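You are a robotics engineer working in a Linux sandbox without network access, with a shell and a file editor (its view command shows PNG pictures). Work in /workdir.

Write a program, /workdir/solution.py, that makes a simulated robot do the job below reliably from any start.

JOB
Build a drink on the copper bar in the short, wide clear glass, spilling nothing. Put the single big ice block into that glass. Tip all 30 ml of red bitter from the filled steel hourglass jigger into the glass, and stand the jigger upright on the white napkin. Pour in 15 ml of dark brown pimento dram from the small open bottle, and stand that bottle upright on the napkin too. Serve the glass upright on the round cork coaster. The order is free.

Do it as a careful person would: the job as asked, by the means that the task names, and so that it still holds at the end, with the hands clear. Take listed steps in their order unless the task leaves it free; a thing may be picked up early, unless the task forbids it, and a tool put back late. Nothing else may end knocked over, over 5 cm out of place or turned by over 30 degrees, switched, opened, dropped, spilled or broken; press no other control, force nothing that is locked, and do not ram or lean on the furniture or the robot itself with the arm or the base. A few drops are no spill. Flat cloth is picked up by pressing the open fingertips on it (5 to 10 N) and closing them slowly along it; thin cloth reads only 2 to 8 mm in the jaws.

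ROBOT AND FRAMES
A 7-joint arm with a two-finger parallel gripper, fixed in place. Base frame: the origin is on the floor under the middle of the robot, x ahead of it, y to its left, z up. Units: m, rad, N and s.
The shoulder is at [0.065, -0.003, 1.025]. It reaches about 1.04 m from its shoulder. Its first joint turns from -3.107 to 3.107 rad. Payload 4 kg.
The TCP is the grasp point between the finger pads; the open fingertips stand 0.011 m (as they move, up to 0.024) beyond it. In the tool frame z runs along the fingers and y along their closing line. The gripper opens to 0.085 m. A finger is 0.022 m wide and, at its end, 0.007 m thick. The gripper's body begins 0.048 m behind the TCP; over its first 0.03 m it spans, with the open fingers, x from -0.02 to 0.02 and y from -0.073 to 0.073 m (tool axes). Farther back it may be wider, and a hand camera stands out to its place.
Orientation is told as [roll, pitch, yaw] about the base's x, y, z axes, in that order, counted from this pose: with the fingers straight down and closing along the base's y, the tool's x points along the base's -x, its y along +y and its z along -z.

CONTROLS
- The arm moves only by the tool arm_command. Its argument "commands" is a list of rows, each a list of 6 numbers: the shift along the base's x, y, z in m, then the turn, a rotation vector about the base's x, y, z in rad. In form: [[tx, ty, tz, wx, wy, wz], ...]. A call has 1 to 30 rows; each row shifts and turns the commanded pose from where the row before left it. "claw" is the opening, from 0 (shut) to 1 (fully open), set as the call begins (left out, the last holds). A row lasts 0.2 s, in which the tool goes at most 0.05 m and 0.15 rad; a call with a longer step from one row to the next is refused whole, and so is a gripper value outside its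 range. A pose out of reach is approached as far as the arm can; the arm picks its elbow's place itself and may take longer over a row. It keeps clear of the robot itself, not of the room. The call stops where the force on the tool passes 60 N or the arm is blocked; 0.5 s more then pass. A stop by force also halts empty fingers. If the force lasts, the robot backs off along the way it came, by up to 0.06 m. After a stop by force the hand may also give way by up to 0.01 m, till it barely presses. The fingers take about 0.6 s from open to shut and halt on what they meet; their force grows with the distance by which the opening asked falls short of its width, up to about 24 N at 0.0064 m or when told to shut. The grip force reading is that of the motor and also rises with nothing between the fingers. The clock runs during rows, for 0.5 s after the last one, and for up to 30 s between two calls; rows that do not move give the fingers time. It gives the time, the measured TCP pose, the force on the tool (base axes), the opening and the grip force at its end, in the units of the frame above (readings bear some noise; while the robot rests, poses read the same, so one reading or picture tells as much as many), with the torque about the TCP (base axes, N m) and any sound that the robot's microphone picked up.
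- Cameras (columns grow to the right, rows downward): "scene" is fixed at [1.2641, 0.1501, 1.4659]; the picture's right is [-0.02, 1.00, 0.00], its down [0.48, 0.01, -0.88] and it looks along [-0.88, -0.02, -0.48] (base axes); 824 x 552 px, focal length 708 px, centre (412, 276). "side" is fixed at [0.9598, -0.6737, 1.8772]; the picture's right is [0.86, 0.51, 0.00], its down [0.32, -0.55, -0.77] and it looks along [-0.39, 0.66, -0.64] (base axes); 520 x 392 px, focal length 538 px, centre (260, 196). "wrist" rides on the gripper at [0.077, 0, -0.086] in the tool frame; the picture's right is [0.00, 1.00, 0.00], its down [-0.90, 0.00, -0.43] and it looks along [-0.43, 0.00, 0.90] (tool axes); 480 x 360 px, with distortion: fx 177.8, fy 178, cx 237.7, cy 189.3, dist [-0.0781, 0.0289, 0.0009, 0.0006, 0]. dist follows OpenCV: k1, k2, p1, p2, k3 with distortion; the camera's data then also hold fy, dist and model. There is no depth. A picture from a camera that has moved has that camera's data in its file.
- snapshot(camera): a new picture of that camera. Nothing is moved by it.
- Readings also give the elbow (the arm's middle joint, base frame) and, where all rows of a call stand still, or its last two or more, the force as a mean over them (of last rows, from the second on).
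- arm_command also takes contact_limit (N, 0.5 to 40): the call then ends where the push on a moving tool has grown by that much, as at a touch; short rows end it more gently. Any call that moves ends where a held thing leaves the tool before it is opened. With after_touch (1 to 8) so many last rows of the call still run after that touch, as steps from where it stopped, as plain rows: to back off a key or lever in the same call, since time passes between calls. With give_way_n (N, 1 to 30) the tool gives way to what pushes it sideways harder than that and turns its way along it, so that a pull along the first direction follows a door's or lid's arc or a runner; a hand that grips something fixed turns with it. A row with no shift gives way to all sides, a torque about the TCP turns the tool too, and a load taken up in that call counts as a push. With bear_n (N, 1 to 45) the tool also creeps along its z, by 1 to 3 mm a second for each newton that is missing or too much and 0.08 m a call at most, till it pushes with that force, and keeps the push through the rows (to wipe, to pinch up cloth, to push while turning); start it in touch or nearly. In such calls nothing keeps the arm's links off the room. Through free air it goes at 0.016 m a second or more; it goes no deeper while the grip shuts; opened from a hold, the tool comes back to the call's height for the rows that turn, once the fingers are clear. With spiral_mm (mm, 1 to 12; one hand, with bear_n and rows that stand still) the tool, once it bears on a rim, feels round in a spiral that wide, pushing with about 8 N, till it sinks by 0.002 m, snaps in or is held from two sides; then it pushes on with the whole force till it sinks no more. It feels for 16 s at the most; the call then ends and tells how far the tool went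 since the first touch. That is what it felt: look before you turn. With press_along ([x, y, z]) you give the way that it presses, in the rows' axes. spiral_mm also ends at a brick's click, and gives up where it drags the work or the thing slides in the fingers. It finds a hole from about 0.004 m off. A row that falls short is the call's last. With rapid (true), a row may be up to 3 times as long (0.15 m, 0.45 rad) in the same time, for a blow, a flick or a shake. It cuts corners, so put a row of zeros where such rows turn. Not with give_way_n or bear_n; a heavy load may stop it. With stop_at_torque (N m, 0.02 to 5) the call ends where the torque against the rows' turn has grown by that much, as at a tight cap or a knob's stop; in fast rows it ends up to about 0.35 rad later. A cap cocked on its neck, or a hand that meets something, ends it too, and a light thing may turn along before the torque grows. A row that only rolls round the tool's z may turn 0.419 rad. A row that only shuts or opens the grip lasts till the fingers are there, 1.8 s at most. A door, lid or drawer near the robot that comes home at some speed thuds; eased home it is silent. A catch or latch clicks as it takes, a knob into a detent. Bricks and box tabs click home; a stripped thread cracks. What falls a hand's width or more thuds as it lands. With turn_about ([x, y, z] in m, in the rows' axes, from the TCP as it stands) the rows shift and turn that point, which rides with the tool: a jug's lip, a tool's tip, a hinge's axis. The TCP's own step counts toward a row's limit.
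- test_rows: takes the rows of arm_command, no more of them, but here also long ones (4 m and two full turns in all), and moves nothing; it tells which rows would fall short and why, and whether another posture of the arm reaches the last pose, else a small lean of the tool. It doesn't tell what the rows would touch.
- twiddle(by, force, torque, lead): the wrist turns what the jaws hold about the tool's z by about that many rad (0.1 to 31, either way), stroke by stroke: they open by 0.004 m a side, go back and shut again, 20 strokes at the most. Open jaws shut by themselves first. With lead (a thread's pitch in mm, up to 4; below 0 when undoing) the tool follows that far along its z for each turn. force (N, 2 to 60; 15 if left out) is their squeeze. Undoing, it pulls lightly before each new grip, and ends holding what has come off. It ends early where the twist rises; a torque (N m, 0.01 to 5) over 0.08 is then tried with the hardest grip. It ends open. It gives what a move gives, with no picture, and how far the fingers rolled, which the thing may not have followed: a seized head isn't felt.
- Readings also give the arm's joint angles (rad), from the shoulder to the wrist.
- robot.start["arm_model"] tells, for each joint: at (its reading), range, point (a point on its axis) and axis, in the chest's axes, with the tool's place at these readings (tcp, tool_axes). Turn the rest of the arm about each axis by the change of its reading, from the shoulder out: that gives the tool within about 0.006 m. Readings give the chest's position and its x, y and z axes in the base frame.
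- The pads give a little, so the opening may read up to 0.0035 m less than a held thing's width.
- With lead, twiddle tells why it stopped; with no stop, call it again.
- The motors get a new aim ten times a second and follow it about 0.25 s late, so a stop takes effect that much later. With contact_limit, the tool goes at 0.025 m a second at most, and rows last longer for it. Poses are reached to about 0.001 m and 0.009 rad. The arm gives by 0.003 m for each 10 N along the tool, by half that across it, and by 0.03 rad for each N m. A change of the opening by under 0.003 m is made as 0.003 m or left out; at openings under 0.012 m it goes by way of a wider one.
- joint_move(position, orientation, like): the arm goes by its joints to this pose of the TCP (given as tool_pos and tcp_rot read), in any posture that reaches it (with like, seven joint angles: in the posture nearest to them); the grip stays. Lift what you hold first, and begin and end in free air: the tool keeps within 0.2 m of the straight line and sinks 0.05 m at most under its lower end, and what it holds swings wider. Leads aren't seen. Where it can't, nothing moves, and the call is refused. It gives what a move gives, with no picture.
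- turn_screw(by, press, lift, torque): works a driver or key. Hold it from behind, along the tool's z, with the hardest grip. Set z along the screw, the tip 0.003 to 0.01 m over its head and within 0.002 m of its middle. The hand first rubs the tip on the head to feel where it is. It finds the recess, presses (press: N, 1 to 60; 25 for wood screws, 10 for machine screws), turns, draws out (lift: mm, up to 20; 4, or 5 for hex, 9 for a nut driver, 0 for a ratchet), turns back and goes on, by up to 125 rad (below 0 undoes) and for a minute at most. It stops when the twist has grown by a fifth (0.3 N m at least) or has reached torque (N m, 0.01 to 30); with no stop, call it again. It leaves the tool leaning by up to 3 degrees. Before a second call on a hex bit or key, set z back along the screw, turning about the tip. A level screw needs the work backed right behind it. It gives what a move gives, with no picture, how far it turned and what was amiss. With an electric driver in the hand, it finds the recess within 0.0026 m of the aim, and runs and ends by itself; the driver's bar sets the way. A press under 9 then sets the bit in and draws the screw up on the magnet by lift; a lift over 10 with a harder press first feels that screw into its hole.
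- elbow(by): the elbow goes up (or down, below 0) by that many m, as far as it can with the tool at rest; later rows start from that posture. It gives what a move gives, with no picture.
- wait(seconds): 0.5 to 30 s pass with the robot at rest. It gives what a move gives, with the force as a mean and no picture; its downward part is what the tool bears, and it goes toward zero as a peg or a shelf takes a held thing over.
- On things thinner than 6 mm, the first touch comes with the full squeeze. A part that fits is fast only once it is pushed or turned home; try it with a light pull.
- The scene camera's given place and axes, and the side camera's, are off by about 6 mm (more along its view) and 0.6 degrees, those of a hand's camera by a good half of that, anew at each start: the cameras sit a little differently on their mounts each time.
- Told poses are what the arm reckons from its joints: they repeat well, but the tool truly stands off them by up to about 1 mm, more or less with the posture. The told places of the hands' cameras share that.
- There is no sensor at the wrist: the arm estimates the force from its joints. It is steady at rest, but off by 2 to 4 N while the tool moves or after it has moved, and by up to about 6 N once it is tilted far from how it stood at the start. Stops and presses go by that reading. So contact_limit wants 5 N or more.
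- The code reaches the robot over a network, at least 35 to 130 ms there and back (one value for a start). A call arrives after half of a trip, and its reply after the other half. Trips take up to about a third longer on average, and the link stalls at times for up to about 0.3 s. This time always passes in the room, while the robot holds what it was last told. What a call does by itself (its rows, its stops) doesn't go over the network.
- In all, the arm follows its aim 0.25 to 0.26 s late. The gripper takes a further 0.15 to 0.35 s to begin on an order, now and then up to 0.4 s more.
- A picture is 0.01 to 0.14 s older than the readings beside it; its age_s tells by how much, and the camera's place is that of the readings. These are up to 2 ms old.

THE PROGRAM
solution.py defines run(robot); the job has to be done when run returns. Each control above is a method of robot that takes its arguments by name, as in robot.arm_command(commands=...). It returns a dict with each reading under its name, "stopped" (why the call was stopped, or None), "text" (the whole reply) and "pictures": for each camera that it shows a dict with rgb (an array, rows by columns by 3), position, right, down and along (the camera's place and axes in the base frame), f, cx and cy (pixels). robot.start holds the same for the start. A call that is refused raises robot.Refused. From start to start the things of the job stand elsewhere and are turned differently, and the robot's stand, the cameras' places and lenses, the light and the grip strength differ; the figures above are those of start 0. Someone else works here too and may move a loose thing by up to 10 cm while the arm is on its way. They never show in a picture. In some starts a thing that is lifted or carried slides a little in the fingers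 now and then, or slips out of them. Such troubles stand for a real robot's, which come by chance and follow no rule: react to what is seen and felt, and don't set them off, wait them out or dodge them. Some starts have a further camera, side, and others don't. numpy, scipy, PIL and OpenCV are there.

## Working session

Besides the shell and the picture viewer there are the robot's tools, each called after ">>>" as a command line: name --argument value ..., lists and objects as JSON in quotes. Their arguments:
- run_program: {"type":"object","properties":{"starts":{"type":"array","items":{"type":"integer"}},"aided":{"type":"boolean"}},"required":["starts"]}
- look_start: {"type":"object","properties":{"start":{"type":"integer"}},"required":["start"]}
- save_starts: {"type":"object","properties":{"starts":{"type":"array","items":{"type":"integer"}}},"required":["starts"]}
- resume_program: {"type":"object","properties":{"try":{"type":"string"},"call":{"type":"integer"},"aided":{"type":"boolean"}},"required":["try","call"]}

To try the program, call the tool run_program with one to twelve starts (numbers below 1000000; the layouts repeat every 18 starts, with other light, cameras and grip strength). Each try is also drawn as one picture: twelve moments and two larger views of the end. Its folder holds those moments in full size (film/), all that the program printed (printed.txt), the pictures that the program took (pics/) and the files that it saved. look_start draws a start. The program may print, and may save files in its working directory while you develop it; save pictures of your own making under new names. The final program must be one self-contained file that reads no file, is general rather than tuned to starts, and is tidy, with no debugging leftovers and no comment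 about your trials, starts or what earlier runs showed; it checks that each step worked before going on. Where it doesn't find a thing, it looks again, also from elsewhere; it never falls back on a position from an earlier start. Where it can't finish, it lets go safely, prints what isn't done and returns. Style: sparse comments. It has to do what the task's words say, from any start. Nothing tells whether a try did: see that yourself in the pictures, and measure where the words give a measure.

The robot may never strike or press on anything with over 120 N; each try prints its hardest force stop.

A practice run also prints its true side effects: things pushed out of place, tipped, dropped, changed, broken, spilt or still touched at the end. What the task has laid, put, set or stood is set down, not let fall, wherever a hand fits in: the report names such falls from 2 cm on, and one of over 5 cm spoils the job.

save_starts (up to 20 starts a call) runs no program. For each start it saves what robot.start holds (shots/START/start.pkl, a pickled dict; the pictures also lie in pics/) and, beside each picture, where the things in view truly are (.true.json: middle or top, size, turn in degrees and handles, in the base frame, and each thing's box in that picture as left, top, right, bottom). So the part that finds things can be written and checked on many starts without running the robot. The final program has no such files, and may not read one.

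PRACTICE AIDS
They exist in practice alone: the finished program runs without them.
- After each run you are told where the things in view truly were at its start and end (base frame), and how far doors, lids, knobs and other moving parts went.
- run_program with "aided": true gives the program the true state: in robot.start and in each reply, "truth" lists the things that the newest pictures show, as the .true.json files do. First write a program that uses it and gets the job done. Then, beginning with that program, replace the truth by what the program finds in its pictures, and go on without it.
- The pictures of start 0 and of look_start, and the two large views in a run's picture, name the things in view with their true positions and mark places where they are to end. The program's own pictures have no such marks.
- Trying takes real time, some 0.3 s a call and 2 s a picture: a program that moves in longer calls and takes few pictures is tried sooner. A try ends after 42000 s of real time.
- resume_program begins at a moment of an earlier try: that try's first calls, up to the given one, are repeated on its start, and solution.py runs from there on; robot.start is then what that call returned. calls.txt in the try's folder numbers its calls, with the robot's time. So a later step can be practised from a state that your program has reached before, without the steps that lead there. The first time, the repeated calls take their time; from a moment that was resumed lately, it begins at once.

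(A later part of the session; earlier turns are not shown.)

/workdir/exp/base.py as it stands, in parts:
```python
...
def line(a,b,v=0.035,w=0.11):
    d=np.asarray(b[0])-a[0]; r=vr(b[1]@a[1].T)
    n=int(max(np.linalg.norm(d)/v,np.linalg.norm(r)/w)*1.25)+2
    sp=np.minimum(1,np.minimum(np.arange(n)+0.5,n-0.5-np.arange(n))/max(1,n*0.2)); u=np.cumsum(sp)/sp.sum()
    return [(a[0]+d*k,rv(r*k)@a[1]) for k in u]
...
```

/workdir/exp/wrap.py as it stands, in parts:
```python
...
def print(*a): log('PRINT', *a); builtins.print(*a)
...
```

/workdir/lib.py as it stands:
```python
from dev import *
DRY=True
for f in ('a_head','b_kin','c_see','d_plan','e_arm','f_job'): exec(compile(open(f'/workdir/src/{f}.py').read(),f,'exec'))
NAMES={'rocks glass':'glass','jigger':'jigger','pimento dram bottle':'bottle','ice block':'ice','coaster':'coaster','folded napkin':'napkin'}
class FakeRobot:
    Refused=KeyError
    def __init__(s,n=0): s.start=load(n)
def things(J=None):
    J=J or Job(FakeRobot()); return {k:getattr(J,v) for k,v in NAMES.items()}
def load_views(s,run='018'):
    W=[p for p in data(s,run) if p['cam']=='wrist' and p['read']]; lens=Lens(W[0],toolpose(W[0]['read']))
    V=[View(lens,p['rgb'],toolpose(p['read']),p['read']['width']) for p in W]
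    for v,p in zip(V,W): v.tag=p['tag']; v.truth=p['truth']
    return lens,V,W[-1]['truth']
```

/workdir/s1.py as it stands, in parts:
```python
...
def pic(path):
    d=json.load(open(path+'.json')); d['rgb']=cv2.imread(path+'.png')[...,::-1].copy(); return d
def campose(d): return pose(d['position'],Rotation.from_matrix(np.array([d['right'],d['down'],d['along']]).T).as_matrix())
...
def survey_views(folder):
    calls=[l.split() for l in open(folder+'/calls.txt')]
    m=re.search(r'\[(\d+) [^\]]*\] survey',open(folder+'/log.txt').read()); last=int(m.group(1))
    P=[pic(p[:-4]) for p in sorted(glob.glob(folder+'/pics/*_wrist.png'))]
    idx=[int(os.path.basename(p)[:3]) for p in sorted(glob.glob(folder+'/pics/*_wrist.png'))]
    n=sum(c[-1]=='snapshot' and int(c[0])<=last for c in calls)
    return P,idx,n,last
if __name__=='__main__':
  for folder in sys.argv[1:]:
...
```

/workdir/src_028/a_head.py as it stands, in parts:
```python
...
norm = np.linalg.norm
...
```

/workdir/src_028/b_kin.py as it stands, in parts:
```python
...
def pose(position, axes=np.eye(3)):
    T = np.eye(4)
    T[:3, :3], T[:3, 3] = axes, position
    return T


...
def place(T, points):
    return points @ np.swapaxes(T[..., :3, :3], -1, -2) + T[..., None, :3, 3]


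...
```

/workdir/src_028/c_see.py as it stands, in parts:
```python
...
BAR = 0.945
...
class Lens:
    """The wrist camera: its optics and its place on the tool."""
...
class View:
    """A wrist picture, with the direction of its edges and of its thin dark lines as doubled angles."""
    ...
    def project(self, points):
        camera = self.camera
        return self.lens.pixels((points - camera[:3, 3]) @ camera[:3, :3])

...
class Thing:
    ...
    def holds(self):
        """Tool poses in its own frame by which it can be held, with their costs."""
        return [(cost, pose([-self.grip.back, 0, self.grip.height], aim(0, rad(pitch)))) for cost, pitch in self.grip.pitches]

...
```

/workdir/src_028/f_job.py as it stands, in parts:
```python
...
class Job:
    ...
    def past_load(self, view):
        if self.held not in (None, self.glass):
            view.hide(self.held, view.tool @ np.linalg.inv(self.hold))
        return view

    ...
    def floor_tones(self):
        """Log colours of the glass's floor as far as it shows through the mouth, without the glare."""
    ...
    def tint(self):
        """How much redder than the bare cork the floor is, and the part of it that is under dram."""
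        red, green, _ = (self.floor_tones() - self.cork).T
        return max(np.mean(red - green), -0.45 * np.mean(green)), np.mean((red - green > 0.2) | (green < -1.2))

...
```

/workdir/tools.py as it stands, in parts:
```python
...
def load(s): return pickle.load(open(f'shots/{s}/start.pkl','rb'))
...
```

>>> run_program --starts '[400,401,402,403,404,405,406,407,408,409,410,411]'

```text
start 400: the program ran to its end; ended at 511 s after 412 calls; force stops 0; side effects: none; picture: runs/028_start400/film.png
truly, at the start (base frame, m): ice block middle [0.697, 0.127, 0.976], turned 93.0 degrees; rocks glass top [0.462, 0.204, 0.957], turned -78.0 degrees; jigger middle [0.519, 0.282, 1.006], turned -143.0 degrees; rocks glass middle [0.462, 0.204, 0.986], turned -78.0 degrees; folded napkin middle [0.689, 0.331, 0.948], turned 18.0 degrees; pimento dram bottle middle [0.54, -0.263, 1.04], turned -122.0 degrees; coaster middle [0.571, 0.072, 0.948], turned -40.0 degrees; mixing tin middle [0.428, -0.004, 1.009], turned 90.0 degrees; medium shaker tin middle [0.375, 0.407, 1.03], turned 90.0 degrees; shaker lid middle [0.484, 0.428, 1.082], turned 90.0 degrees; cobbler shaker middle [0.485, 0.428, 0.998], turned 90.0 degrees
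truly, at the end (base frame, m): ice block middle [0.572, 0.074, 0.994], turned 68.0 degrees; rocks glass top [0.571, 0.074, 0.963], turned -90.0 degrees; jigger middle [0.648, 0.251, 1.013], turned -144.0 degrees; rocks glass middle [0.571, 0.074, 0.992], turned -90.0 degrees; folded napkin middle [0.689, 0.331, 0.948], turned 18.0 degrees; pimento dram bottle middle [0.716, 0.384, 1.047], turned -52.0 degrees; coaster middle [0.571, 0.073, 0.948], turned -40.0 degrees; mixing tin middle [0.428, -0.004, 1.009], turned 90.0 degrees; cocktail strainer middle [0.73, -0.021, 0.952], turned 102.0 degrees; shaker lid middle [0.484, 0.428, 1.082], turned 90.0 degrees; ice tongs middle [0.89, 0.196, 0.957], turned 90.0 degrees; vermouth bottle stopper middle [0.9, 0.4, 1.266], turned 90.0 degrees; cobbler shaker middle [0.485, 0.428, 0.998], turned 90.0 degrees; vermouth bottle middle [0.9, 0.4, 1.106], turned 90.0 degrees; medium shaker tin middle [0.375, 0.407, 1.03], turned 90.0 degrees; ice cube middle [0.7, -0.213, 0.962], turned 87.0 degrees
truly, parts that move: torch igniter slides from 0 (shut) to 4 (open) mm: -0 at the start, -0 to -0 on the way, -0 at the end; torch gas knob turns from 0 (shut) to 90 (open) degrees: 0 at the start, 0 to 0 on the way, 0 at the end
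The glass's floor shows about 15 ml of dram.
The drink is built and served.

start 401: the program ran to its end; ended at 511 s after 423 calls; force stops 0; side effects: none; picture: runs/028_start401/film.png
truly, at the start (base frame, m): ice block middle [0.574, 0.034, 0.976], turned -150.0 degrees; rocks glass top [0.471, 0.062, 0.957], turned 90.0 degrees; jigger middle [0.405, 0.227, 1.006], turned -139.0 degrees; rocks glass middle [0.471, 0.062, 0.986], turned 90.0 degrees; folded napkin middle [0.698, 0.242, 0.948], turned 38.0 degrees; pimento dram bottle middle [0.55, -0.2, 1.04], turned 90.0 degrees; coaster middle [0.58, -0.07, 0.948], turned 90.0 degrees; torch igniter middle [0.365, -0.488, 1.104], slid to -0.0 (shut 0.0, open 0.004); torch gas knob middle [0.365, -0.473, 1.076], turned to 0.0 degrees (shut 0.0, open 90.0); tall jigger middle [0.392, -0.402, 1.013], turned 90.0 degrees; wide jigger middle [0.406, -0.46, 1.005], turned 90.0 degrees; bar torch middle [0.365, -0.54, 1.025], turned 90.0 degrees; red bitter bottle cap middle [0.54, -0.55, 1.235], turned 102.0 degrees; mixing tin middle [0.428, -0.053, 1.009], turned 90.0 degrees; red bitter bottle middle [0.54, -0.55, 1.093], turned 102.0 degrees; ice cube middle [0.659, -0.286, 0.962], turned 158.0 degrees
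truly, at the end (base frame, m): ice block middle [0.58, -0.069, 0.994], turned -156.0 degrees; rocks glass top [0.58, -0.069, 0.963], turned 98.0 degrees; jigger middle [0.688, 0.154, 1.013], turned -120.0 degrees; rocks glass middle [0.58, -0.069, 0.992], turned 98.0 degrees; folded napkin middle [0.698, 0.242, 0.948], turned 38.0 degrees; pimento dram bottle middle [0.731, 0.269, 1.047], turned 105.0 degrees; coaster middle [0.58, -0.069, 0.948], turned 90.0 degrees; cocktail strainer middle [0.73, -0.071, 0.952], turned 102.0 degrees; mixing tin middle [0.428, -0.053, 1.009], turned 90.0 degrees; ice tongs middle [0.89, 0.146, 0.957], turned 90.0 degrees; ice cube middle [0.7, -0.263, 0.962], turned 87.0 degrees; vermouth bottle stopper middle [0.9, 0.35, 1.266], turned 90.0 degrees; shaker lid middle [0.484, 0.378, 1.082], turned 90.0 degrees; ice cube middle [0.659, -0.286, 0.962], turned 158.0 degrees; ice cube middle [0.741, -0.286, 0.962], turned 28.0 degrees; vermouth bottle middle [0.9, 0.35, 1.106], turned 90.0 degrees
truly, parts that move: torch igniter slides from 0 (shut) to 4 (open) mm: -0 at the start, -0 to -0 on the way, -0 at the end; torch gas knob turns from 0 (shut) to 90 (open) degrees: 0 at the start, 0 to 0 on the way, 0 at the end
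The glass's floor shows about 16 ml of dram.
The drink is built and served.

start 402: the program ran to its end; ended at 481 s after 402 calls; force stops 0; side effects: none; picture: runs/028_start402/film.png
truly, at the start (base frame, m): ice block middle [0.576, 0.147, 0.976], turned 180.0 degrees; rocks glass top [0.446, 0.196, 0.957], turned -43.0 degrees; jigger middle [0.466, 0.325, 1.006], turned -44.0 degrees; rocks glass middle [0.446, 0.196, 0.986], turned -43.0 degrees; folded napkin middle [0.685, 0.35, 0.948], turned -54.0 degrees; pimento dram bottle middle [0.532, -0.126, 1.04], turned -102.0 degrees; coaster middle [0.589, 0.048, 0.948], turned 82.0 degrees; medium shaker tin middle [0.375, 0.457, 1.03], turned 90.0 degrees; shaker lid middle [0.484, 0.478, 1.082], turned 90.0 degrees; cut mixing glass middle [0.375, 0.554, 1.013], turned 90.0 degrees; cobbler shaker middle [0.485, 0.478, 0.998], turned 90.0 degrees; large shaker tin middle [0.453, 0.58, 1.034], turned 90.0 degrees
truly, at the end (base frame, m): ice block middle [0.59, 0.05, 0.994], turned -175.0 degrees; rocks glass top [0.59, 0.05, 0.963], turned -25.0 degrees; jigger middle [0.596, 0.365, 1.013], turned -104.0 degrees; rocks glass middle [0.59, 0.05, 0.992], turned -25.0 degrees; folded napkin middle [0.685, 0.35, 0.948], turned -54.0 degrees; pimento dram bottle middle [0.74, 0.34, 1.047], turned -87.0 degrees; coaster middle [0.589, 0.049, 0.948], turned 82.0 degrees; shaker lid middle [0.484, 0.478, 1.082], turned 90.0 degrees; cobbler shaker middle [0.485, 0.478, 0.998], turned 90.0 degrees; mixing tin middle [0.428, 0.047, 1.009], turned 90.0 degrees; medium shaker tin middle [0.375, 0.457, 1.03], turned 90.0 degrees; ice tongs middle [0.89, 0.246, 0.957], turned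 90.0 degrees; vermouth bottle middle [0.9, 0.45, 1.106], turned 90.0 degrees; cocktail strainer middle [0.73, 0.029, 0.952], turned 102.0 degrees; large shaker tin middle [0.453, 0.58, 1.034], turned 90.0 degrees; cut mixing glass middle [0.375, 0.554, 1.013], turned 90.0 degrees
truly, parts that move: torch igniter slides from 0 (shut) to 4 (open) mm: -0 at the start, -0 to -0 on the way, -0 at the end; torch gas knob turns from 0 (shut) to 90 (open) degrees: 0 at the start, 0 to 0 on the way, 0 at the end
The glass's floor shows about 14 ml of dram.
The drink is built and served.

start 403: the program ran to its end; ended at 487 s after 394 calls; force stops 0; side effects: none; picture: runs/028_start403/film.png
truly, at the start (base frame, m): ice block middle [0.687, 0.143, 0.976], turned 59.0 degrees; rocks glass top [0.416, 0.172, 0.957], turned -77.0 degrees; jigger middle [0.412, 0.341, 1.006], turned 162.0 degrees; rocks glass middle [0.416, 0.172, 0.986], turned -77.0 degrees; folded napkin middle [0.624, 0.34, 0.948], turned -168.0 degrees; pimento dram bottle middle [0.498, -0.176, 1.04], turned -78.0 degrees; coaster middle [0.499, -0.037, 0.948], turned -95.0 degrees; medium shaker tin middle [0.325, 0.407, 1.03], turned 90.0 degrees; shaker lid middle [0.434, 0.428, 1.082], turned 90.0 degrees; mixing tin middle [0.378, -0.004, 1.009], turned 90.0 degrees; cobbler shaker middle [0.435, 0.428, 0.998], turned 90.0 degrees; cut mixing glass middle [0.325, 0.504, 1.013], turned 90.0 degrees; large shaker tin middle [0.403, 0.53, 1.034], turned 90.0 degrees; salt tube cap middle [0.365, 0.597, 1.026], turned 90.0 degrees; dropper cap middle [0.415, 0.591, 1.005], turned 90.0 degrees
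truly, at the end (base frame, m): ice block middle [0.498, -0.038, 0.994], turned 53.0 degrees; rocks glass top [0.498, -0.037, 0.963], turned -77.0 degrees; jigger middle [0.576, 0.263, 1.013], turned 169.0 degrees; rocks glass middle [0.498, -0.037, 0.992], turned -77.0 degrees; folded napkin middle [0.624, 0.34, 0.948], turned -167.0 degrees; pimento dram bottle middle [0.655, 0.395, 1.047], turned -36.0 degrees; coaster middle [0.499, -0.036, 0.948], turned -95.0 degrees; mixing tin middle [0.378, -0.004, 1.009], turned 90.0 degrees; shaker lid middle [0.434, 0.428, 1.082], turned 90.0 degrees; cocktail strainer middle [0.68, -0.021, 0.952], turned 102.0 degrees; ice tongs middle [0.84, 0.196, 0.957], turned 90.0 degrees; cobbler shaker middle [0.435, 0.428, 0.998], turned 90.0 degrees; vermouth bottle middle [0.85, 0.4, 1.106], turned 90.0 degrees; medium shaker tin middle [0.325, 0.407, 1.03], turned 90.0 degrees; ice cube middle [0.65, -0.213, 0.962], turned 87.0 degrees
truly, parts that move: torch igniter slides from 0 (shut) to 4 (open) mm: -0 at the start, -0 to -0 on the way, -0 at the end; torch gas knob turns from 0 (shut) to 90 (open) degrees: 0 at the start, 0 to 0 on the way, 0 at the end
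The glass's floor shows about 17 ml of dram.
The drink is built and served.

start 404: the program ran to its end; ended at 498 s after 412 calls; force stops 0; side effects: none; picture: runs/028_start404/film.png
truly, at the start (base frame, m): ice block middle [0.622, 0.173, 0.976], turned -100.0 degrees; rocks glass top [0.471, 0.162, 0.957], turned 90.0 degrees; jigger middle [0.468, 0.316, 1.006], turned -57.0 degrees; rocks glass middle [0.471, 0.162, 0.986], turned 90.0 degrees; folded napkin middle [0.676, 0.391, 0.948], turned 161.0 degrees; pimento dram bottle middle [0.536, -0.164, 1.04], turned -103.0 degrees; coaster middle [0.584, -0.035, 0.948], turned 85.0 degrees; medium shaker tin middle [0.375, 0.457, 1.03], turned 90.0 degrees; shaker lid middle [0.484, 0.478, 1.082], turned 90.0 degrees; cut mixing glass middle [0.375, 0.554, 1.013], turned 90.0 degrees; cobbler shaker middle [0.485, 0.478, 0.998], turned 90.0 degrees; large shaker tin middle [0.453, 0.58, 1.034], turned 90.0 degrees
truly, at the end (base frame, m): ice block middle [0.586, -0.033, 0.994], turned -93.0 degrees; rocks glass top [0.586, -0.033, 0.963], turned 93.0 degrees; jigger middle [0.599, 0.353, 1.013], turned -35.0 degrees; rocks glass middle [0.586, -0.033, 0.992], turned 93.0 degrees; folded napkin middle [0.676, 0.391, 0.948], turned 161.0 degrees; pimento dram bottle middle [0.714, 0.377, 1.047], turned -24.0 degrees; coaster middle [0.584, -0.034, 0.948], turned 85.0 degrees; shaker lid middle [0.484, 0.478, 1.082], turned 90.0 degrees; mixing tin middle [0.428, 0.047, 1.009], turned 90.0 degrees; cobbler shaker middle [0.485, 0.478, 0.998], turned 90.0 degrees; vermouth bottle stopper middle [0.9, 0.45, 1.266], turned 90.0 degrees; medium shaker tin middle [0.375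, 0.457, 1.03], turned 90.0 degrees; ice tongs middle [0.89, 0.246, 0.957], turned 90.0 degrees; cocktail strainer middle [0.73, 0.029, 0.952], turned 102.0 degrees; vermouth bottle middle [0.9, 0.45, 1.106], turned 90.0 degrees; large shaker tin middle [0.453, 0.58, 1.034], turned 90.0 degrees
truly, parts that move: torch igniter slides from 0 (shut) to 4 (open) mm: -0 at the start, -0 to -0 on the way, -0 at the end; torch gas knob turns from 0 (shut) to 90 (open) degrees: 0 at the start, 0 to 0 on the way, 0 at the end
The glass's floor shows about 13 ml of dram.
The drink is built and served.

start 405: the program ran to its end; ended at 535 s after 422 calls; force stops 0; side effects: none; picture: runs/028_start405/film.png
truly, at the start (base frame, m): ice block middle [0.563, 0.037, 0.976], turned 151.0 degrees; rocks glass top [0.525, 0.132, 0.957], turned -18.0 degrees; jigger middle [0.441, 0.187, 1.006], turned -39.0 degrees; rocks glass middle [0.525, 0.132, 0.987], turned -18.0 degrees; folded napkin middle [0.682, 0.34, 0.948], turned 44.0 degrees; pimento dram bottle middle [0.555, -0.337, 1.04], turned -87.0 degrees; coaster middle [0.579, -0.13, 0.948], turned 15.0 degrees; mixing tin middle [0.428, -0.053, 1.009], turned 90.0 degrees; tall jigger middle [0.392, -0.402, 1.013], turned 90.0 degrees; torch gas knob middle [0.365, -0.473, 1.076], turned to 0.0 degrees (shut 0.0, open 90.0); torch igniter middle [0.365, -0.488, 1.104], slid to -0.0 (shut 0.0, open 0.004); wide jigger middle [0.406, -0.46, 1.005], turned 90.0 degrees; bar torch middle [0.365, -0.54, 1.025], turned 90.0 degrees; red bitter bottle cap middle [0.54, -0.55, 1.235], turned 102.0 degrees; ice cube middle [0.659, -0.286, 0.962], turned 158.0 degrees
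truly, at the end (base frame, m): ice block middle [0.579, -0.129, 0.994], turned 168.0 degrees; rocks glass top [0.58, -0.13, 0.963], turned -19.0 degrees; jigger middle [0.678, 0.247, 1.013], turned -92.0 degrees; rocks glass middle [0.58, -0.13, 0.992], turned -19.0 degrees; folded napkin middle [0.682, 0.34, 0.948], turned 44.0 degrees; pimento dram bottle middle [0.739, 0.34, 1.047], turned -15.0 degrees; coaster middle [0.579, -0.129, 0.948], turned 15.0 degrees; vermouth bottle stopper middle [0.9, 0.35, 1.266], turned 90.0 degrees; shaker lid middle [0.484, 0.378, 1.082], turned 90.0 degrees; ice tongs middle [0.89, 0.146, 0.957], turned 90.0 degrees; vermouth bottle middle [0.9, 0.35, 1.106], turned 90.0 degrees; cocktail strainer middle [0.73, -0.071, 0.952], turned 102.0 degrees; mixing tin middle [0.428, -0.053, 1.009], turned 90.0 degrees; cobbler shaker middle [0.485, 0.378, 0.998], turned 90.0 degrees; medium shaker tin middle [0.375, 0.357, 1.03], turned 90.0 degrees; rum bottle stopper middle [0.9, 0.5, 1.173], turned 90.0 degrees
truly, parts that move: torch gas knob turns from 0 (shut) to 90 (open) degrees: 0 at the start, 0 to 0 on the way, 0 at the end; torch igniter slides from 0 (shut) to 4 (open) mm: -0 at the start, -0 to -0 on the way, -0 at the end
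The glass's floor shows about 14 ml of dram.
The drink is built and served.

start 406: the program ran to its end; ended at 479 s after 382 calls; force stops 0; side effects: none; picture: runs/028_start406/film.png
truly, at the start (base frame, m): ice block middle [0.593, 0.138, 0.976], turned -57.0 degrees; rocks glass top [0.461, 0.178, 0.957], turned -75.0 degrees; jigger middle [0.467, 0.301, 1.006], turned -167.0 degrees; rocks glass middle [0.461, 0.178, 0.986], turned -75.0 degrees; folded napkin middle [0.673, 0.355, 0.948], turned 138.0 degrees; pimento dram bottle middle [0.549, -0.136, 1.04], turned -88.0 degrees; coaster middle [0.558, 0.009, 0.948], turned -26.0 degrees; tall jigger middle [0.392, -0.302, 1.013], turned 90.0 degrees; torch igniter middle [0.365, -0.388, 1.104], slid to -0.0 (shut 0.0, open 0.004); torch gas knob middle [0.365, -0.373, 1.076], turned to 0.0 degrees (shut 0.0, open 90.0); mixing tin middle [0.428, 0.047, 1.009], turned 90.0 degrees; wide jigger middle [0.406, -0.36, 1.005], turned 90.0 degrees; bar torch middle [0.365, -0.44, 1.025], turned 90.0 degrees; red bitter bottle cap middle [0.54, -0.45, 1.235], turned 102.0 degrees; ice cube middle [0.659, -0.186, 0.962], turned 158.0 degrees; red bitter bottle middle [0.54, -0.45, 1.093], turned 102.0 degrees
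truly, at the end (base frame, m): ice block middle [0.559, 0.011, 0.994], turned -89.0 degrees; rocks glass top [0.559, 0.01, 0.963], turned -73.0 degrees; jigger middle [0.679, 0.265, 1.013], turned -168.0 degrees; rocks glass middle [0.559, 0.01, 0.992], turned -73.0 degrees; folded napkin middle [0.673, 0.355, 0.948], turned 138.0 degrees; pimento dram bottle middle [0.698, 0.385, 1.047], turned -13.0 degrees; coaster middle [0.558, 0.01, 0.948], turned -26.0 degrees; cocktail strainer middle [0.73, 0.029, 0.952], turned 102.0 degrees; mixing tin middle [0.428, 0.047, 1.009], turned 90.0 degrees; ice tongs middle [0.89, 0.246, 0.957], turned 90.0 degrees; vermouth bottle stopper middle [0.9, 0.45, 1.266], turned 90.0 degrees; shaker lid middle [0.484, 0.478, 1.082], turned 90.0 degrees; vermouth bottle middle [0.9, 0.45, 1.106], turned 90.0 degrees; ice cube middle [0.7, -0.163, 0.962], turned 87.0 degrees; ice cube middle [0.659, -0.186, 0.962], turned 158.0 degrees; ice cube middle [0.741, -0.186, 0.962], turned 28.0 degrees
truly, parts that move: torch igniter slides from 0 (shut) to 4 (open) mm: -0 at the start, -0 to -0 on the way, -0 at the end; torch gas knob turns from 0 (shut) to 90 (open) degrees: 0 at the start, 0 to 0 on the way, 0 at the end
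The glass's floor shows about 20 ml of dram.
The drink is built and served.

start 407: the program ran to its end; ended at 535 s after 433 calls; force stops 0; side effects: none; picture: runs/028_start407/film.png
truly, at the start (base frame, m): ice block middle [0.55, 0.08, 0.976], turned 90.0 degrees; rocks glass top [0.421, 0.112, 0.957], turned 90.0 degrees; jigger middle [0.354, 0.116, 1.006], turned 123.0 degrees; rocks glass middle [0.421, 0.112, 0.986], turned 90.0 degrees; folded napkin middle [0.641, 0.302, 0.948], turned -157.0 degrees; pimento dram bottle middle [0.5, -0.15, 1.04], turned 90.0 degrees; coaster middle [0.53, -0.02, 0.948], turned 90.0 degrees; mixing tin middle [0.378, -0.004, 1.009], turned 90.0 degrees; tall jigger middle [0.342, -0.352, 1.013], turned 90.0 degrees; torch igniter middle [0.315, -0.438, 1.104], slid to -0.0 (shut 0.0, open 0.004); torch gas knob middle [0.315, -0.423, 1.076], turned to 0.0 degrees (shut 0.0, open 90.0); wide jigger middle [0.356, -0.41, 1.005], turned 90.0 degrees; red bitter bottle cap middle [0.49, -0.5, 1.235], turned 102.0 degrees; ice cube middle [0.609, -0.236, 0.962], turned 158.0 degrees; bar torch middle [0.315, -0.49, 1.025], turned 90.0 degrees; ice cube middle [0.609, -0.283, 0.962], turned -153.0 degrees
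truly, at the end (base frame, m): ice block middle [0.529, -0.02, 0.994], turned 88.0 degrees; rocks glass top [0.529, -0.02, 0.963], turned 92.0 degrees; jigger middle [0.609, 0.219, 1.013], turned 159.0 degrees; rocks glass middle [0.529, -0.02, 0.992], turned 92.0 degrees; folded napkin middle [0.641, 0.302, 0.948], turned -157.0 degrees; pimento dram bottle middle [0.662, 0.356, 1.047], turned 150.0 degrees; coaster middle [0.53, -0.02, 0.948], turned 90.0 degrees; cocktail strainer middle [0.68, -0.021, 0.952], turned 102.0 degrees; mixing tin middle [0.378, -0.004, 1.009], turned 90.0 degrees; ice tongs middle [0.84, 0.196, 0.957], turned 90.0 degrees; shaker lid middle [0.434, 0.428, 1.082], turned 90.0 degrees; ice cube middle [0.65, -0.213, 0.962], turned 87.0 degrees; vermouth bottle middle [0.85, 0.4, 1.106], turned 90.0 degrees; cobbler shaker middle [0.435, 0.428, 0.998], turned 90.0 degrees; ice cube middle [0.609, -0.236, 0.962], turned 158.0 degrees; ice cube middle [0.691, -0.236, 0.962], turned 28.0 degrees
truly, parts that move: torch igniter slides from 0 (shut) to 4 (open) mm: -0 at the start, -0 to -0 on the way, -0 at the end; torch gas knob turns from 0 (shut) to 90 (open) degrees: 0 at the start, 0 to 0 on the way, 0 at the end
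The glass's floor shows about 13 ml of dram.
The drink is built and served.

start 408: the program ran to its end; ended at 522 s after 431 calls; force stops 0; side effects: none; picture: runs/028_start408/film.png
truly, at the start (base frame, m): ice block middle [0.605, 0.059, 0.976], turned 159.0 degrees; rocks glass top [0.471, 0.062, 0.957], turned 90.0 degrees; jigger middle [0.402, 0.179, 1.006], turned -87.0 degrees; rocks glass middle [0.471, 0.062, 0.986], turned 90.0 degrees; folded napkin middle [0.688, 0.281, 0.948], turned 38.0 degrees; pimento dram bottle middle [0.55, -0.2, 1.04], turned 90.0 degrees; coaster middle [0.58, -0.07, 0.948], turned 90.0 degrees; medium shaker tin middle [0.375, 0.357, 1.03], turned 90.0 degrees; shaker lid middle [0.484, 0.378, 1.082], turned 90.0 degrees; cut mixing glass middle [0.375, 0.454, 1.013], turned 90.0 degrees; cobbler shaker middle [0.485, 0.378, 0.998], turned 90.0 degrees; large shaker tin middle [0.453, 0.48, 1.034], turned 90.0 degrees; salt tube cap middle [0.415, 0.547, 1.026], turned 90.0 degrees; mixing tin middle [0.428, -0.053, 1.009], turned 90.0 degrees; dropper cap middle [0.465, 0.541, 1.005], turned 90.0 degrees; salt tube middle [0.415, 0.547, 0.989], turned 90.0 degrees
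truly, at the end (base frame, m): ice block middle [0.583, -0.071, 0.994], turned 173.0 degrees; rocks glass top [0.582, -0.069, 0.963], turned 92.0 degrees; jigger middle [0.634, 0.24, 1.013], turned -66.0 degrees; rocks glass middle [0.582, -0.069, 0.992], turned 92.0 degrees; folded napkin middle [0.688, 0.281, 0.948], turned 38.0 degrees; pimento dram bottle middle [0.745, 0.275, 1.047], turned 109.0 degrees; coaster middle [0.58, -0.07, 0.948], turned 90.0 degrees; vermouth bottle stopper middle [0.9, 0.35, 1.266], turned 90.0 degrees; shaker lid middle [0.484, 0.378, 1.082], turned 90.0 degrees; vermouth bottle middle [0.9, 0.35, 1.106], turned 90.0 degrees; ice tongs middle [0.89, 0.146, 0.957], turned 90.0 degrees; cobbler shaker middle [0.485, 0.378, 0.998], turned 90.0 degrees; cocktail strainer middle [0.73, -0.071, 0.952], turned 102.0 degrees; mixing tin middle [0.428, -0.053, 1.009], turned 90.0 degrees; rum bottle stopper middle [0.9, 0.5, 1.173], turned 90.0 degrees; medium shaker tin middle [0.375, 0.357, 1.03], turned 90.0 degrees
truly, parts that move: torch igniter slides from 0 (shut) to 4 (open) mm: -0 at the start, -0 to -0 on the way, -0 at the end; torch gas knob turns from 0 (shut) to 90 (open) degrees: 0 at the start, 0 to 0 on the way, 0 at the end
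The glass's floor shows about 15 ml of dram.
The drink is built and served.

start 409: the program ran to its end; ended at 511 s after 405 calls; force stops 0; side effects: none; picture: runs/028_start409/film.png
truly, at the start (base frame, m): ice block middle [0.528, 0.126, 0.976], turned 17.0 degrees; rocks glass top [0.412, 0.268, 0.957], turned 48.0 degrees; jigger middle [0.308, 0.326, 1.006], turned 66.0 degrees; rocks glass middle [0.412, 0.268, 0.986], turned 48.0 degrees; folded napkin middle [0.65, 0.462, 0.948], turned -112.0 degrees; pimento dram bottle middle [0.474, -0.333, 1.04], turned -157.0 degrees; coaster middle [0.53, 0.03, 0.948], turned 90.0 degrees; medium shaker tin middle [0.325, 0.457, 1.03], turned 90.0 degrees; shaker lid middle [0.434, 0.478, 1.082], turned 90.0 degrees; cut mixing glass middle [0.325, 0.554, 1.013], turned 90.0 degrees; cobbler shaker middle [0.435, 0.478, 0.998], turned 90.0 degrees; large shaker tin middle [0.403, 0.58, 1.034], turned 90.0 degrees; salt tube cap middle [0.365, 0.647, 1.026], turned 90.0 degrees; mixing tin middle [0.378, 0.046, 1.009], turned 90.0 degrees; salt tube middle [0.365, 0.647, 0.989], turned 90.0 degrees; dropper cap middle [0.415, 0.641, 1.005], turned 90.0 degrees
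truly, at the end (base frame, m): ice block middle [0.53, 0.033, 0.994], turned 1.0 degrees; rocks glass top [0.53, 0.033, 0.963], turned 35.0 degrees; jigger middle [0.684, 0.379, 1.013], turned 28.0 degrees; rocks glass middle [0.53, 0.033, 0.992], turned 35.0 degrees; folded napkin middle [0.65, 0.462, 0.948], turned -112.0 degrees; pimento dram bottle middle [0.705, 0.485, 1.047], turned -31.0 degrees; coaster middle [0.53, 0.03, 0.948], turned 90.0 degrees; vermouth bottle stopper middle [0.85, 0.45, 1.266], turned 90.0 degrees; vermouth bottle middle [0.85, 0.45, 1.106], turned 90.0 degrees; ice tongs middle [0.84, 0.246, 0.957], turned 90.0 degrees; shaker lid middle [0.434, 0.478, 1.082], turned 90.0 degrees; rum bottle stopper middle [0.85, 0.6, 1.173], turned 90.0 degrees; cocktail strainer middle [0.68, 0.029, 0.952], turned 102.0 degrees; cobbler shaker middle [0.435, 0.478, 0.998], turned 90.0 degrees; rum bottle middle [0.85, 0.6, 1.058], turned 90.0 degrees; mixing tin middle [0.378, 0.046, 1.009], turned 90.0 degrees
truly, parts that move: torch igniter slides from 0 (shut) to 4 (open) mm: -0 at the start, -0 to -0 on the way, -0 at the end; torch gas knob turns from 0 (shut) to 90 (open) degrees: 0 at the start, 0 to 0 on the way, 0 at the end
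The glass's floor shows about 18 ml of dram.
The drink is built and served.

start 410: the program ran to its end; ended at 568 s after 479 calls; force stops 0; side effects: none; picture: runs/028_start410/film.png
truly, at the start (base frame, m): ice block middle [0.65, 0.13, 0.976], turned 90.0 degrees; rocks glass top [0.521, 0.162, 0.957], turned 90.0 degrees; jigger middle [0.457, 0.314, 1.006], turned -116.0 degrees; rocks glass middle [0.521, 0.162, 0.986], turned 90.0 degrees; folded napkin middle [0.733, 0.381, 0.948], turned 37.0 degrees; pimento dram bottle middle [0.599, -0.134, 1.04], turned -88.0 degrees; coaster middle [0.63, 0.03, 0.948], turned 90.0 degrees; medium shaker tin middle [0.425, 0.457, 1.03], turned 90.0 degrees; shaker lid middle [0.534, 0.478, 1.082], turned 90.0 degrees; cut mixing glass middle [0.425, 0.554, 1.013], turned 90.0 degrees; mixing tin middle [0.478, 0.047, 1.009], turned 90.0 degrees; cobbler shaker middle [0.535, 0.478, 0.998], turned 90.0 degrees
truly, at the end (base frame, m): ice block middle [0.631, 0.033, 0.994], turned 94.0 degrees; rocks glass top [0.63, 0.032, 0.963], turned 123.0 degrees; jigger middle [0.682, 0.34, 1.013], turned -144.0 degrees; rocks glass middle [0.63, 0.032, 0.992], turned 123.0 degrees; folded napkin middle [0.733, 0.381, 0.948], turned 37.0 degrees; pimento dram bottle middle [0.741, 0.438, 1.047], turned -38.0 degrees; coaster middle [0.63, 0.031, 0.948], turned 90.0 degrees; vermouth bottle stopper middle [0.95, 0.45, 1.266], turned 90.0 degrees; vermouth bottle middle [0.95, 0.45, 1.106], turned 90.0 degrees; shaker lid middle [0.534, 0.478, 1.082], turned 90.0 degrees; ice tongs middle [0.94, 0.246, 0.957], turned 90.0 degrees; cobbler shaker middle [0.535, 0.478, 0.998], turned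 90.0 degrees; cocktail strainer middle [0.78, 0.029, 0.952], turned 102.0 degrees; rum bottle stopper middle [0.95, 0.6, 1.173], turned 90.0 degrees; mixing tin middle [0.478, 0.047, 1.009], turned 90.0 degrees; medium shaker tin middle [0.425, 0.457, 1.03], turned 90.0 degrees
truly, parts that move: torch igniter slides from 0 (shut) to 4 (open) mm: -0 at the start, -0 to -0 on the way, -0 at the end; torch gas knob turns from 0 (shut) to 90 (open) degrees: 0 at the start, 0 to 0 on the way, 0 at the end
At 15 ml of dram in the glass and its bottle on the napkin: the bottle has slid in the fingers.
The glass's floor shows about 16 ml of dram.
The drink is built and served.

start 411: the program ran to its end; ended at 468 s after 400 calls; force stops 0; side effects: none; picture: runs/028_start411/film.png
truly, at the start (base frame, m): ice block middle [0.561, 0.11, 0.976], turned -97.0 degrees; rocks glass top [0.471, 0.112, 0.957], turned 90.0 degrees; jigger middle [0.469, 0.212, 1.006], turned 49.0 degrees; rocks glass middle [0.471, 0.112, 0.986], turned 90.0 degrees; folded napkin middle [0.676, 0.412, 0.948], turned -163.0 degrees; pimento dram bottle middle [0.54, -0.215, 1.04], turned -111.0 degrees; coaster middle [0.58, -0.02, 0.948], turned 90.0 degrees; mixing tin middle [0.428, -0.003, 1.009], turned 90.0 degrees; shaker lid middle [0.484, 0.428, 1.082], turned 90.0 degrees; medium shaker tin middle [0.375, 0.407, 1.03], turned 90.0 degrees; cobbler shaker middle [0.485, 0.428, 0.998], turned 90.0 degrees; large shaker tin middle [0.453, 0.53, 1.034], turned 90.0 degrees; cut mixing glass middle [0.375, 0.504, 1.013], turned 90.0 degrees
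truly, at the end (base frame, m): ice block middle [0.581, -0.019, 0.994], turned -92.0 degrees; rocks glass top [0.581, -0.018, 0.963], turned 86.0 degrees; jigger middle [0.637, 0.334, 1.013], turned 94.0 degrees; rocks glass middle [0.581, -0.018, 0.992], turned 86.0 degrees; folded napkin middle [0.676, 0.412, 0.948], turned -163.0 degrees; pimento dram bottle middle [0.702, 0.466, 1.047], turned -30.0 degrees; coaster middle [0.58, -0.019, 0.948], turned 90.0 degrees; shaker lid middle [0.484, 0.428, 1.082], turned 90.0 degrees; vermouth bottle stopper middle [0.9, 0.4, 1.266], turned 90.0 degrees; cobbler shaker middle [0.485, 0.428, 0.998], turned 90.0 degrees; vermouth bottle middle [0.9, 0.4, 1.106], turned 90.0 degrees; ice tongs middle [0.89, 0.196, 0.957], turned 90.0 degrees; medium shaker tin middle [0.375, 0.407, 1.03], turned 90.0 degrees; mixing tin middle [0.428, -0.003, 1.009], turned 90.0 degrees; cocktail strainer middle [0.73, -0.021, 0.952], turned 102.0 degrees; large shaker tin middle [0.453, 0.53, 1.034], turned 90.0 degrees
truly, parts that move: torch igniter slides from 0 (shut) to 4 (open) mm: -0 at the start, -0 to -0 on the way, -0 at the end; torch gas knob turns from 0 (shut) to 90 (open) degrees: 0 at the start, 0 to 0 on the way, 0 at the end
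The glass's floor shows about 17 ml of dram.
The drink is built and served.
```

```bash
cd /workdir; cat exp/dump.py; ls runs/028_start406; awk '{print $3 $4}' runs/028_start406/calls.txt | sort | uniq -c; sed -n 150,290p runs/028_start406/calls.txt | awk '{printf "%s:%s:%s ", $1,$2,substr($4,1,1)}'
```

```text
_run0 = Job.run; _steps0 = Job.open_steps
START = int(os.getcwd().split('start')[-1].split('/')[0])
MODE = 'ice' if START in (38, 39, 44) else 'dram'
def _steps(job):
    keepers = {'dram': ('the glass on', '15 ml'), 'ice': ('the glass on', 'the ice'), 'jigger ice': ('the glass on', 'the red', 'the ice')}[MODE]
    steps = [s for s in _steps0(job) if s[0].startswith(keepers)]
    if not steps: raise StopIteration
    return steps
Job.open_steps = _steps
def _run_dump(job):
    try: _run0(job)
    except StopIteration: pass
    if MODE == 'ice': return log('ICE END', TR['ice block'], TR['rocks glass'])
    arm = job.arm; g = job.glass
    log('DUMP')
    try:
        best = None
        for az in rad([60, 45, 75, -60]):
            T0 = pose(np.r_[g.xy, 1.19], aim(az, 0)); e = np.array([0.7, 0.1, 1.3])
            for back in (0, 15, 30):
                T = pose(np.r_[g.xy, 1.2], aim(outward(g.xy), rad(back)) @ turn([0, 0, outward(g.xy) - az]))
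                keys = [T, shifted(T0, -0.1 * UP), pose(np.r_[g.xy, BAR + .066], aim(az, 0)), shifted(T0, -0.08 * UP), pose(e, aim(az, rad(60))), pose(e, aim(az, rad(85))), pose(e, aim(az, rad(122)))]
                i, Q = arm.chain.postures([T])
                if len(Q):
                    _, good = arm.chain.follow(Q, [resample(keys, .04, .15)] * len(Q))
                    if best is None or good.max() > best[0] + 0.05: best = good.max(), Q[good.argmax()], keys, az, back
        good, q, keys, az, back = best; log('dump plan', good, az, back)
        if not job.swing(keys[0], q): log('swing failed', arm.swing(keys[0], q, 2))
        arm.grip(OPEN); arm.glide([keys[1]], 0.045, 0.14); keep(job, arm.look(), 'final')
        arm.glide([keys[2]], 0.02); arm.grip(0); log('glass grip', arm.width)
        path = np.concatenate([resample([arm.aimed] + keys[3:6], 0.04, 0.14), resample(keys[5:], 0.04, 0.06)])
        for k in range(0, len(path), 12): log(arm.send(path[k:k + 12]))
        arm.send([], 12); keep(job, arm.look(), 'dumped')
    except Exception: log(traceback.format_exc())
Job.run = _run_dump
calls.txt
film
film.png
pics
printed.txt
solution.py
    181 sarm_command
     56 sjoint_move
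    144 ssnapshot
150:232.6:s 151:233.8:a 152:233.9:s 153:233.9:s 154:235.8:a 155:235.8:s 156:238.8:a 157:238.9:s 158:240.4:a 159:240.5:s 160:242.1:a 161:242.1:s 162:242.9:a 163:243.0:s 164:243.8:a 165:243.8:s 166:244.6:a 167:244.7:s 168:245.5:a 169:245.6:s 170:246.3:a 171:246.4:s 172:247.2:a 173:247.3:s 174:248.1:a 175:248.2:s 176:248.9:a 177:249.0:s 178:249.8:a 179:249.9:s 180:250.7:a 181:250.7:s 182:251.5:a 183:251.6:s 184:252.5:a 185:252.6:s 186:253.3:a 187:253.4:s 188:254.2:a 189:254.2:s 190:255.0:a 191:255.1:s 192:255.9:a 193:255.9:s 194:256.7:a 195:256.8:s 196:257.7:a 197:257.8:s 198:258.6:a 199:258.6:s 200:259.4:a 201:259.5:s 202:260.3:a 203:260.4:s 204:261.1:a 205:261.2:s 206:262.0:a 207:262.1:s 208:262.9:a 209:262.9:s 210:263.7:a 211:263.8:s 212:264.6:a 213:264.6:s 214:265.4:a 215:265.5:s 216:266.3:a 217:266.3:s 218:268.2:a 219:269.0:a 220:269.1:s 221:269.9:a 222:269.9:s 223:270.7:a 224:270.8:s 225:273.2:a 226:277.6:a 227:279.1:a 228:279.9:a 229:279.9:s 230:280.7:a 231:280.8:s 232:281.6:a 233:281.7:s 234:284.8:a 235:286.9:a 236:286.9:s 237:288.3:a 238:288.4:s 239:290.5:a 240:290.6:s 241:292.8:a 242:292.8:s 243:295.0:a 244:295.1:s 245:296.5:a 246:296.5:s 247:297.9:a 248:298.0:s 249:299.4:a 250:299.5:s 251:300.9:a 252:300.9:s 253:302.3:a 254:302.4:s 255:303.8:a 256:303.9:s 257:305.2:a 258:305.3:s 259:305.4:s 260:306.8:a 261:306.9:s 262:308.3:a 263:308.4:s 264:309.9:a 265:310.0:s 266:311.4:a 267:311.4:s 268:312.9:a 269:312.9:s 270:314.1:a 271:314.2:s 272:314.3:s 273:315.5:a 274:318.7:a 275:320.2:a 276:322.6:a 277:324.5:a 278:324.6:s 279:338.3:j 280:339.1:a 281:344.5:j 282:345.3:a 283:346.9:a 284:347.0:s 285:348.6:a 286:348.7:s 287:350.3:a 288:350.4:s 289:351.7:a 290:354.7:a 
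```

View /workdir/runs/028_start406/film.png

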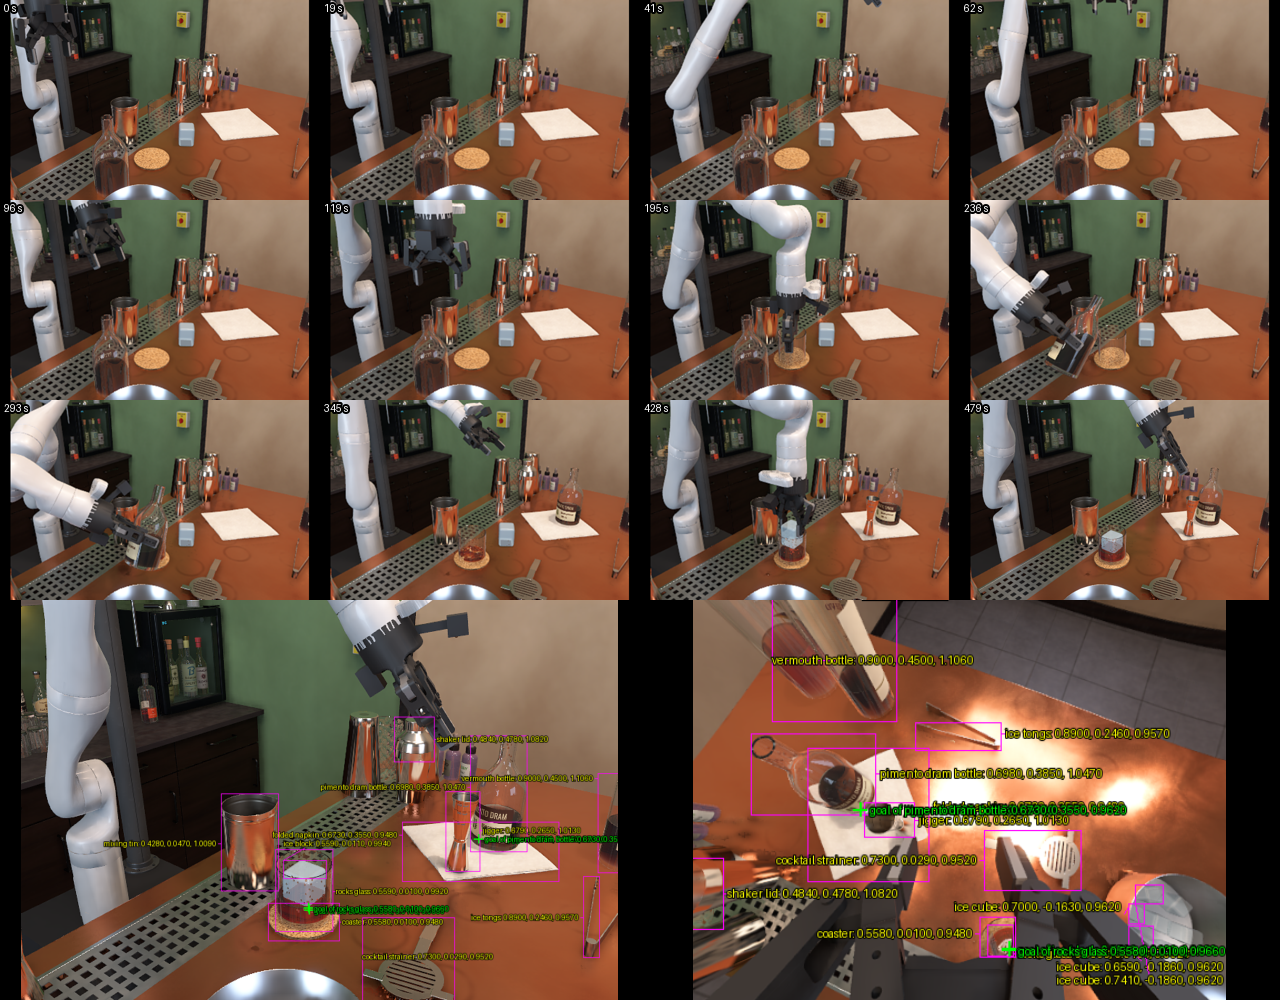

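```bash
cd /workdir && cat > m1.py <<'EOF'
# replay the dram gauge from a final run's pictures
from s1 import *
GL={400:(.571,.074),401:(.58,-.069),402:(.59,.05),403:(.498,-.037),404:(.586,-.033),405:(.58,-.13),406:(.559,.01),407:(.529,-.02),408:(.582,-.069),409:(.53,.033),410:(.63,.032),411:(.581,-.018)}
def series(folder,gxy):
    paths=sorted(glob.glob(folder+'/pics/*_wrist.png')); J=Job(FakeRobot()); out=[]
    P0=pic(paths[1][:-4]); lens=J.arm.lens=Lens(P0,campose(P0)@np.linalg.inv(M0))
    calls=[l.split() for l in open(folder+'/calls.txt') if 'snapshot' in l]
    J.glass.at=pose(np.r_[gxy,BAR+.006]); J.held=J.bottle; J.hold=J.bottle.holds()[0][1]
    for p,c in zip(paths[1:],calls):
        d=json.load(open(p[:-4]+'.json')); tool=campose(d)@np.linalg.inv(M0)
        for cost,hold in J.bottle.holds():
            at=tool@np.linalg.inv(hold); lip=place(at,np.array([[0,0,.19]]))[0]; tilt=np.degrees(np.arccos(at[2,2]))
            if norm(lip[:2]-gxy)<.03 and tilt>60 and tool[2,3]<1.15: out.append((int(c[0]),float(c[1]),p,tool,hold,norm(lip[:2]-gxy),tilt))
    return J,out
if __name__=='__main__':
  sheet=[]
  for s in GL:
    folder=f'runs/028_start{s}'; J,out=series(folder,np.array(GL[s]))
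    hs={}
    for o in out: hs.setdefault(o[4].tobytes(),[]).append(o)
    out=min(hs.values(),key=lambda os:abs(os[0][6]-68)); J.hold=out[0][4]; J.cork=None; line=[]; last=None
    for n,t,p,tool,hold,_,tilt in out:
        v=View(J.arm.lens,pic(p[:-4])['rgb'],tool,.079); J.look=lambda: J.past_load(v)
        if J.cork is None: J.cork=np.median(J.floor_tones(),0); continue
        a,b=J.tint()
        if tilt<70: line.append(('|' if last and t-last>2 else '')+'%.2f'%a); last=t; final=v
        elif b>.02: line.append('c%d@%.1f'%(b*100,tilt))
    print(s,out[-1][0],' '.join(line))
    c=final.project(J.glass.at[None,:3,3]+[0,0,.012])[0].astype(int); im=cv2.copyMakeBorder(final.rgb,80,80,80,80,0)[c[1]+30:c[1]+130,c[0]+30:c[0]+130]; im=cv2.resize(im,None,fx=3,fy=3,interpolation=cv2.INTER_CUBIC); cv2.putText(im,str(s),(5,20),0,.7,(0,255,255),2); sheet.append(im)
  cv2.imwrite('v/m1.png',np.vstack([np.hstack(sheet[i:i+4]) for i in (0,4,8)])[...,::-1])
EOF
python m1.py
```

```text
400 353 c3@91.2 c5@91.2 c7@91.6 c20@91.6 c44@91.6 0.24 0.19 0.27 |0.31 0.27 0.24 |0.40 0.33 0.41 0.39 0.38 0.43 0.41 |nan
401 276 c2@89.0 c6@89.6 c10@89.6 c3@89.6 c3@89.6 c3@89.8 c8@89.8 c7@89.8 c4@89.8 c26@90.4 c50@90.4 0.15 0.17 0.15 |0.31 0.23 0.28 |0.33 0.22 0.35 0.21 |0.29 0.31 0.41 0.25 0.27 0.45 0.41 0.28 0.41 |0.40 0.37 0.50
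402 251 c2@89.5 c3@89.4 c9@89.4 c6@89.4 c2@89.4 c2@89.4 c5@89.4 c3@89.9 c4@89.9 c14@89.9 c3@90.4 c47@90.4 0.28 0.17 0.13 |0.31 0.37 0.29 0.39 0.38 0.29 0.39 0.22 0.42
403 329 c6@90.0 c10@89.9 c3@89.9 c3@90.4 c6@90.4 c30@90.4 c14@90.4 c47@90.8 c46@90.8 0.44 0.46 0.47
404 257 c3@87.2 c6@87.2 c7@87.2 c8@87.2 c7@87.4 c8@87.4 c12@87.4 c10@87.4 c12@87.7 c5@87.7 c6@87.7 c5@87.7 c7@88.4 c4@88.3 c3@88.3 c3@88.3 c6@88.3 c20@88.3 c8@88.3 c20@89.0 c20@88.9 c29@88.9 0.33 0.20 0.13 |0.46 0.24 0.36 0.36 0.42 0.34 0.33 0.28 0.40
405 363 c3@90.8 c3@90.8 c6@90.8 c4@90.8 c2@91.6 c3@91.6 c9@91.6 c19@91.6 c12@91.6 c17@91.6 c17@91.6 c28@92.0 c35@92.0 0.15 0.25 0.35 |0.27 0.46 0.34 0.40 0.39 0.36 0.34 0.38 0.43
406 233 c4@89.0 c2@89.0 c5@89.0 c3@89.0 c9@89.0 c2@89.0 c5@89.0 c14@89.6 c72@89.6 0.23 0.22 0.26 |0.50 0.49 0.56
407 368 c3@91.0 c5@91.7 c7@91.6 c15@91.6 c11@91.7 c8@91.7 c22@91.7 c51@91.7 0.10 0.12 0.11 |0.20 0.21 0.22 |0.18 0.30 0.35 |0.42 0.38 0.34 0.22 0.32 0.40 0.41 0.31 0.30 c99@77.0
408 379 c2@90.4 c3@90.4 c6@90.4 c6@90.4 c2@90.8 c6@90.8 c4@90.8 c8@90.8 c3@91.4 c13@91.4 c5@91.4 c12@91.8 c24@91.8 c32@91.8 0.18 0.08 0.29 |0.27 0.18 0.26 |0.27 0.38 0.37 0.30 0.30 0.24 |0.50 0.38 0.32 0.32 0.29 0.45 0.31 0.40 0.41 c87@77.2
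409 344 c3@89.7 c12@90.2 c7@90.1 c9@90.1 c6@90.1 c40@90.1 c4@90.1 c42@90.1 c28@90.6 0.18 0.22 0.21 |0.47 0.54 0.46
410 432 c2@92.8 c5@92.8 c9@92.8 c10@92.8 c25@92.8 c26@93.2 c26@93.2 c80@93.2 0.29 0.29 0.24 |0.39 0.50 0.44 c97@79.7 c100@77.1
411 239 c2@89.5 c4@89.5 c4@89.5 c4@89.5 c2@90.0 c4@89.9 c4@89.9 c8@89.9 c41@90.6 c48@90.6 0.26 0.34 0.33 0.18 0.34 |0.43 0.41 0.49
numpy/_core/fromnumeric.py:3860: RuntimeWarning: Mean of empty slice.
  return _methods._mean(a, axis=axis, dtype=dtype,
numpy/_core/_methods.py:144: RuntimeWarning: invalid value encountered in scalar divide
  ret = ret.dtype.type(ret / rcount)
```

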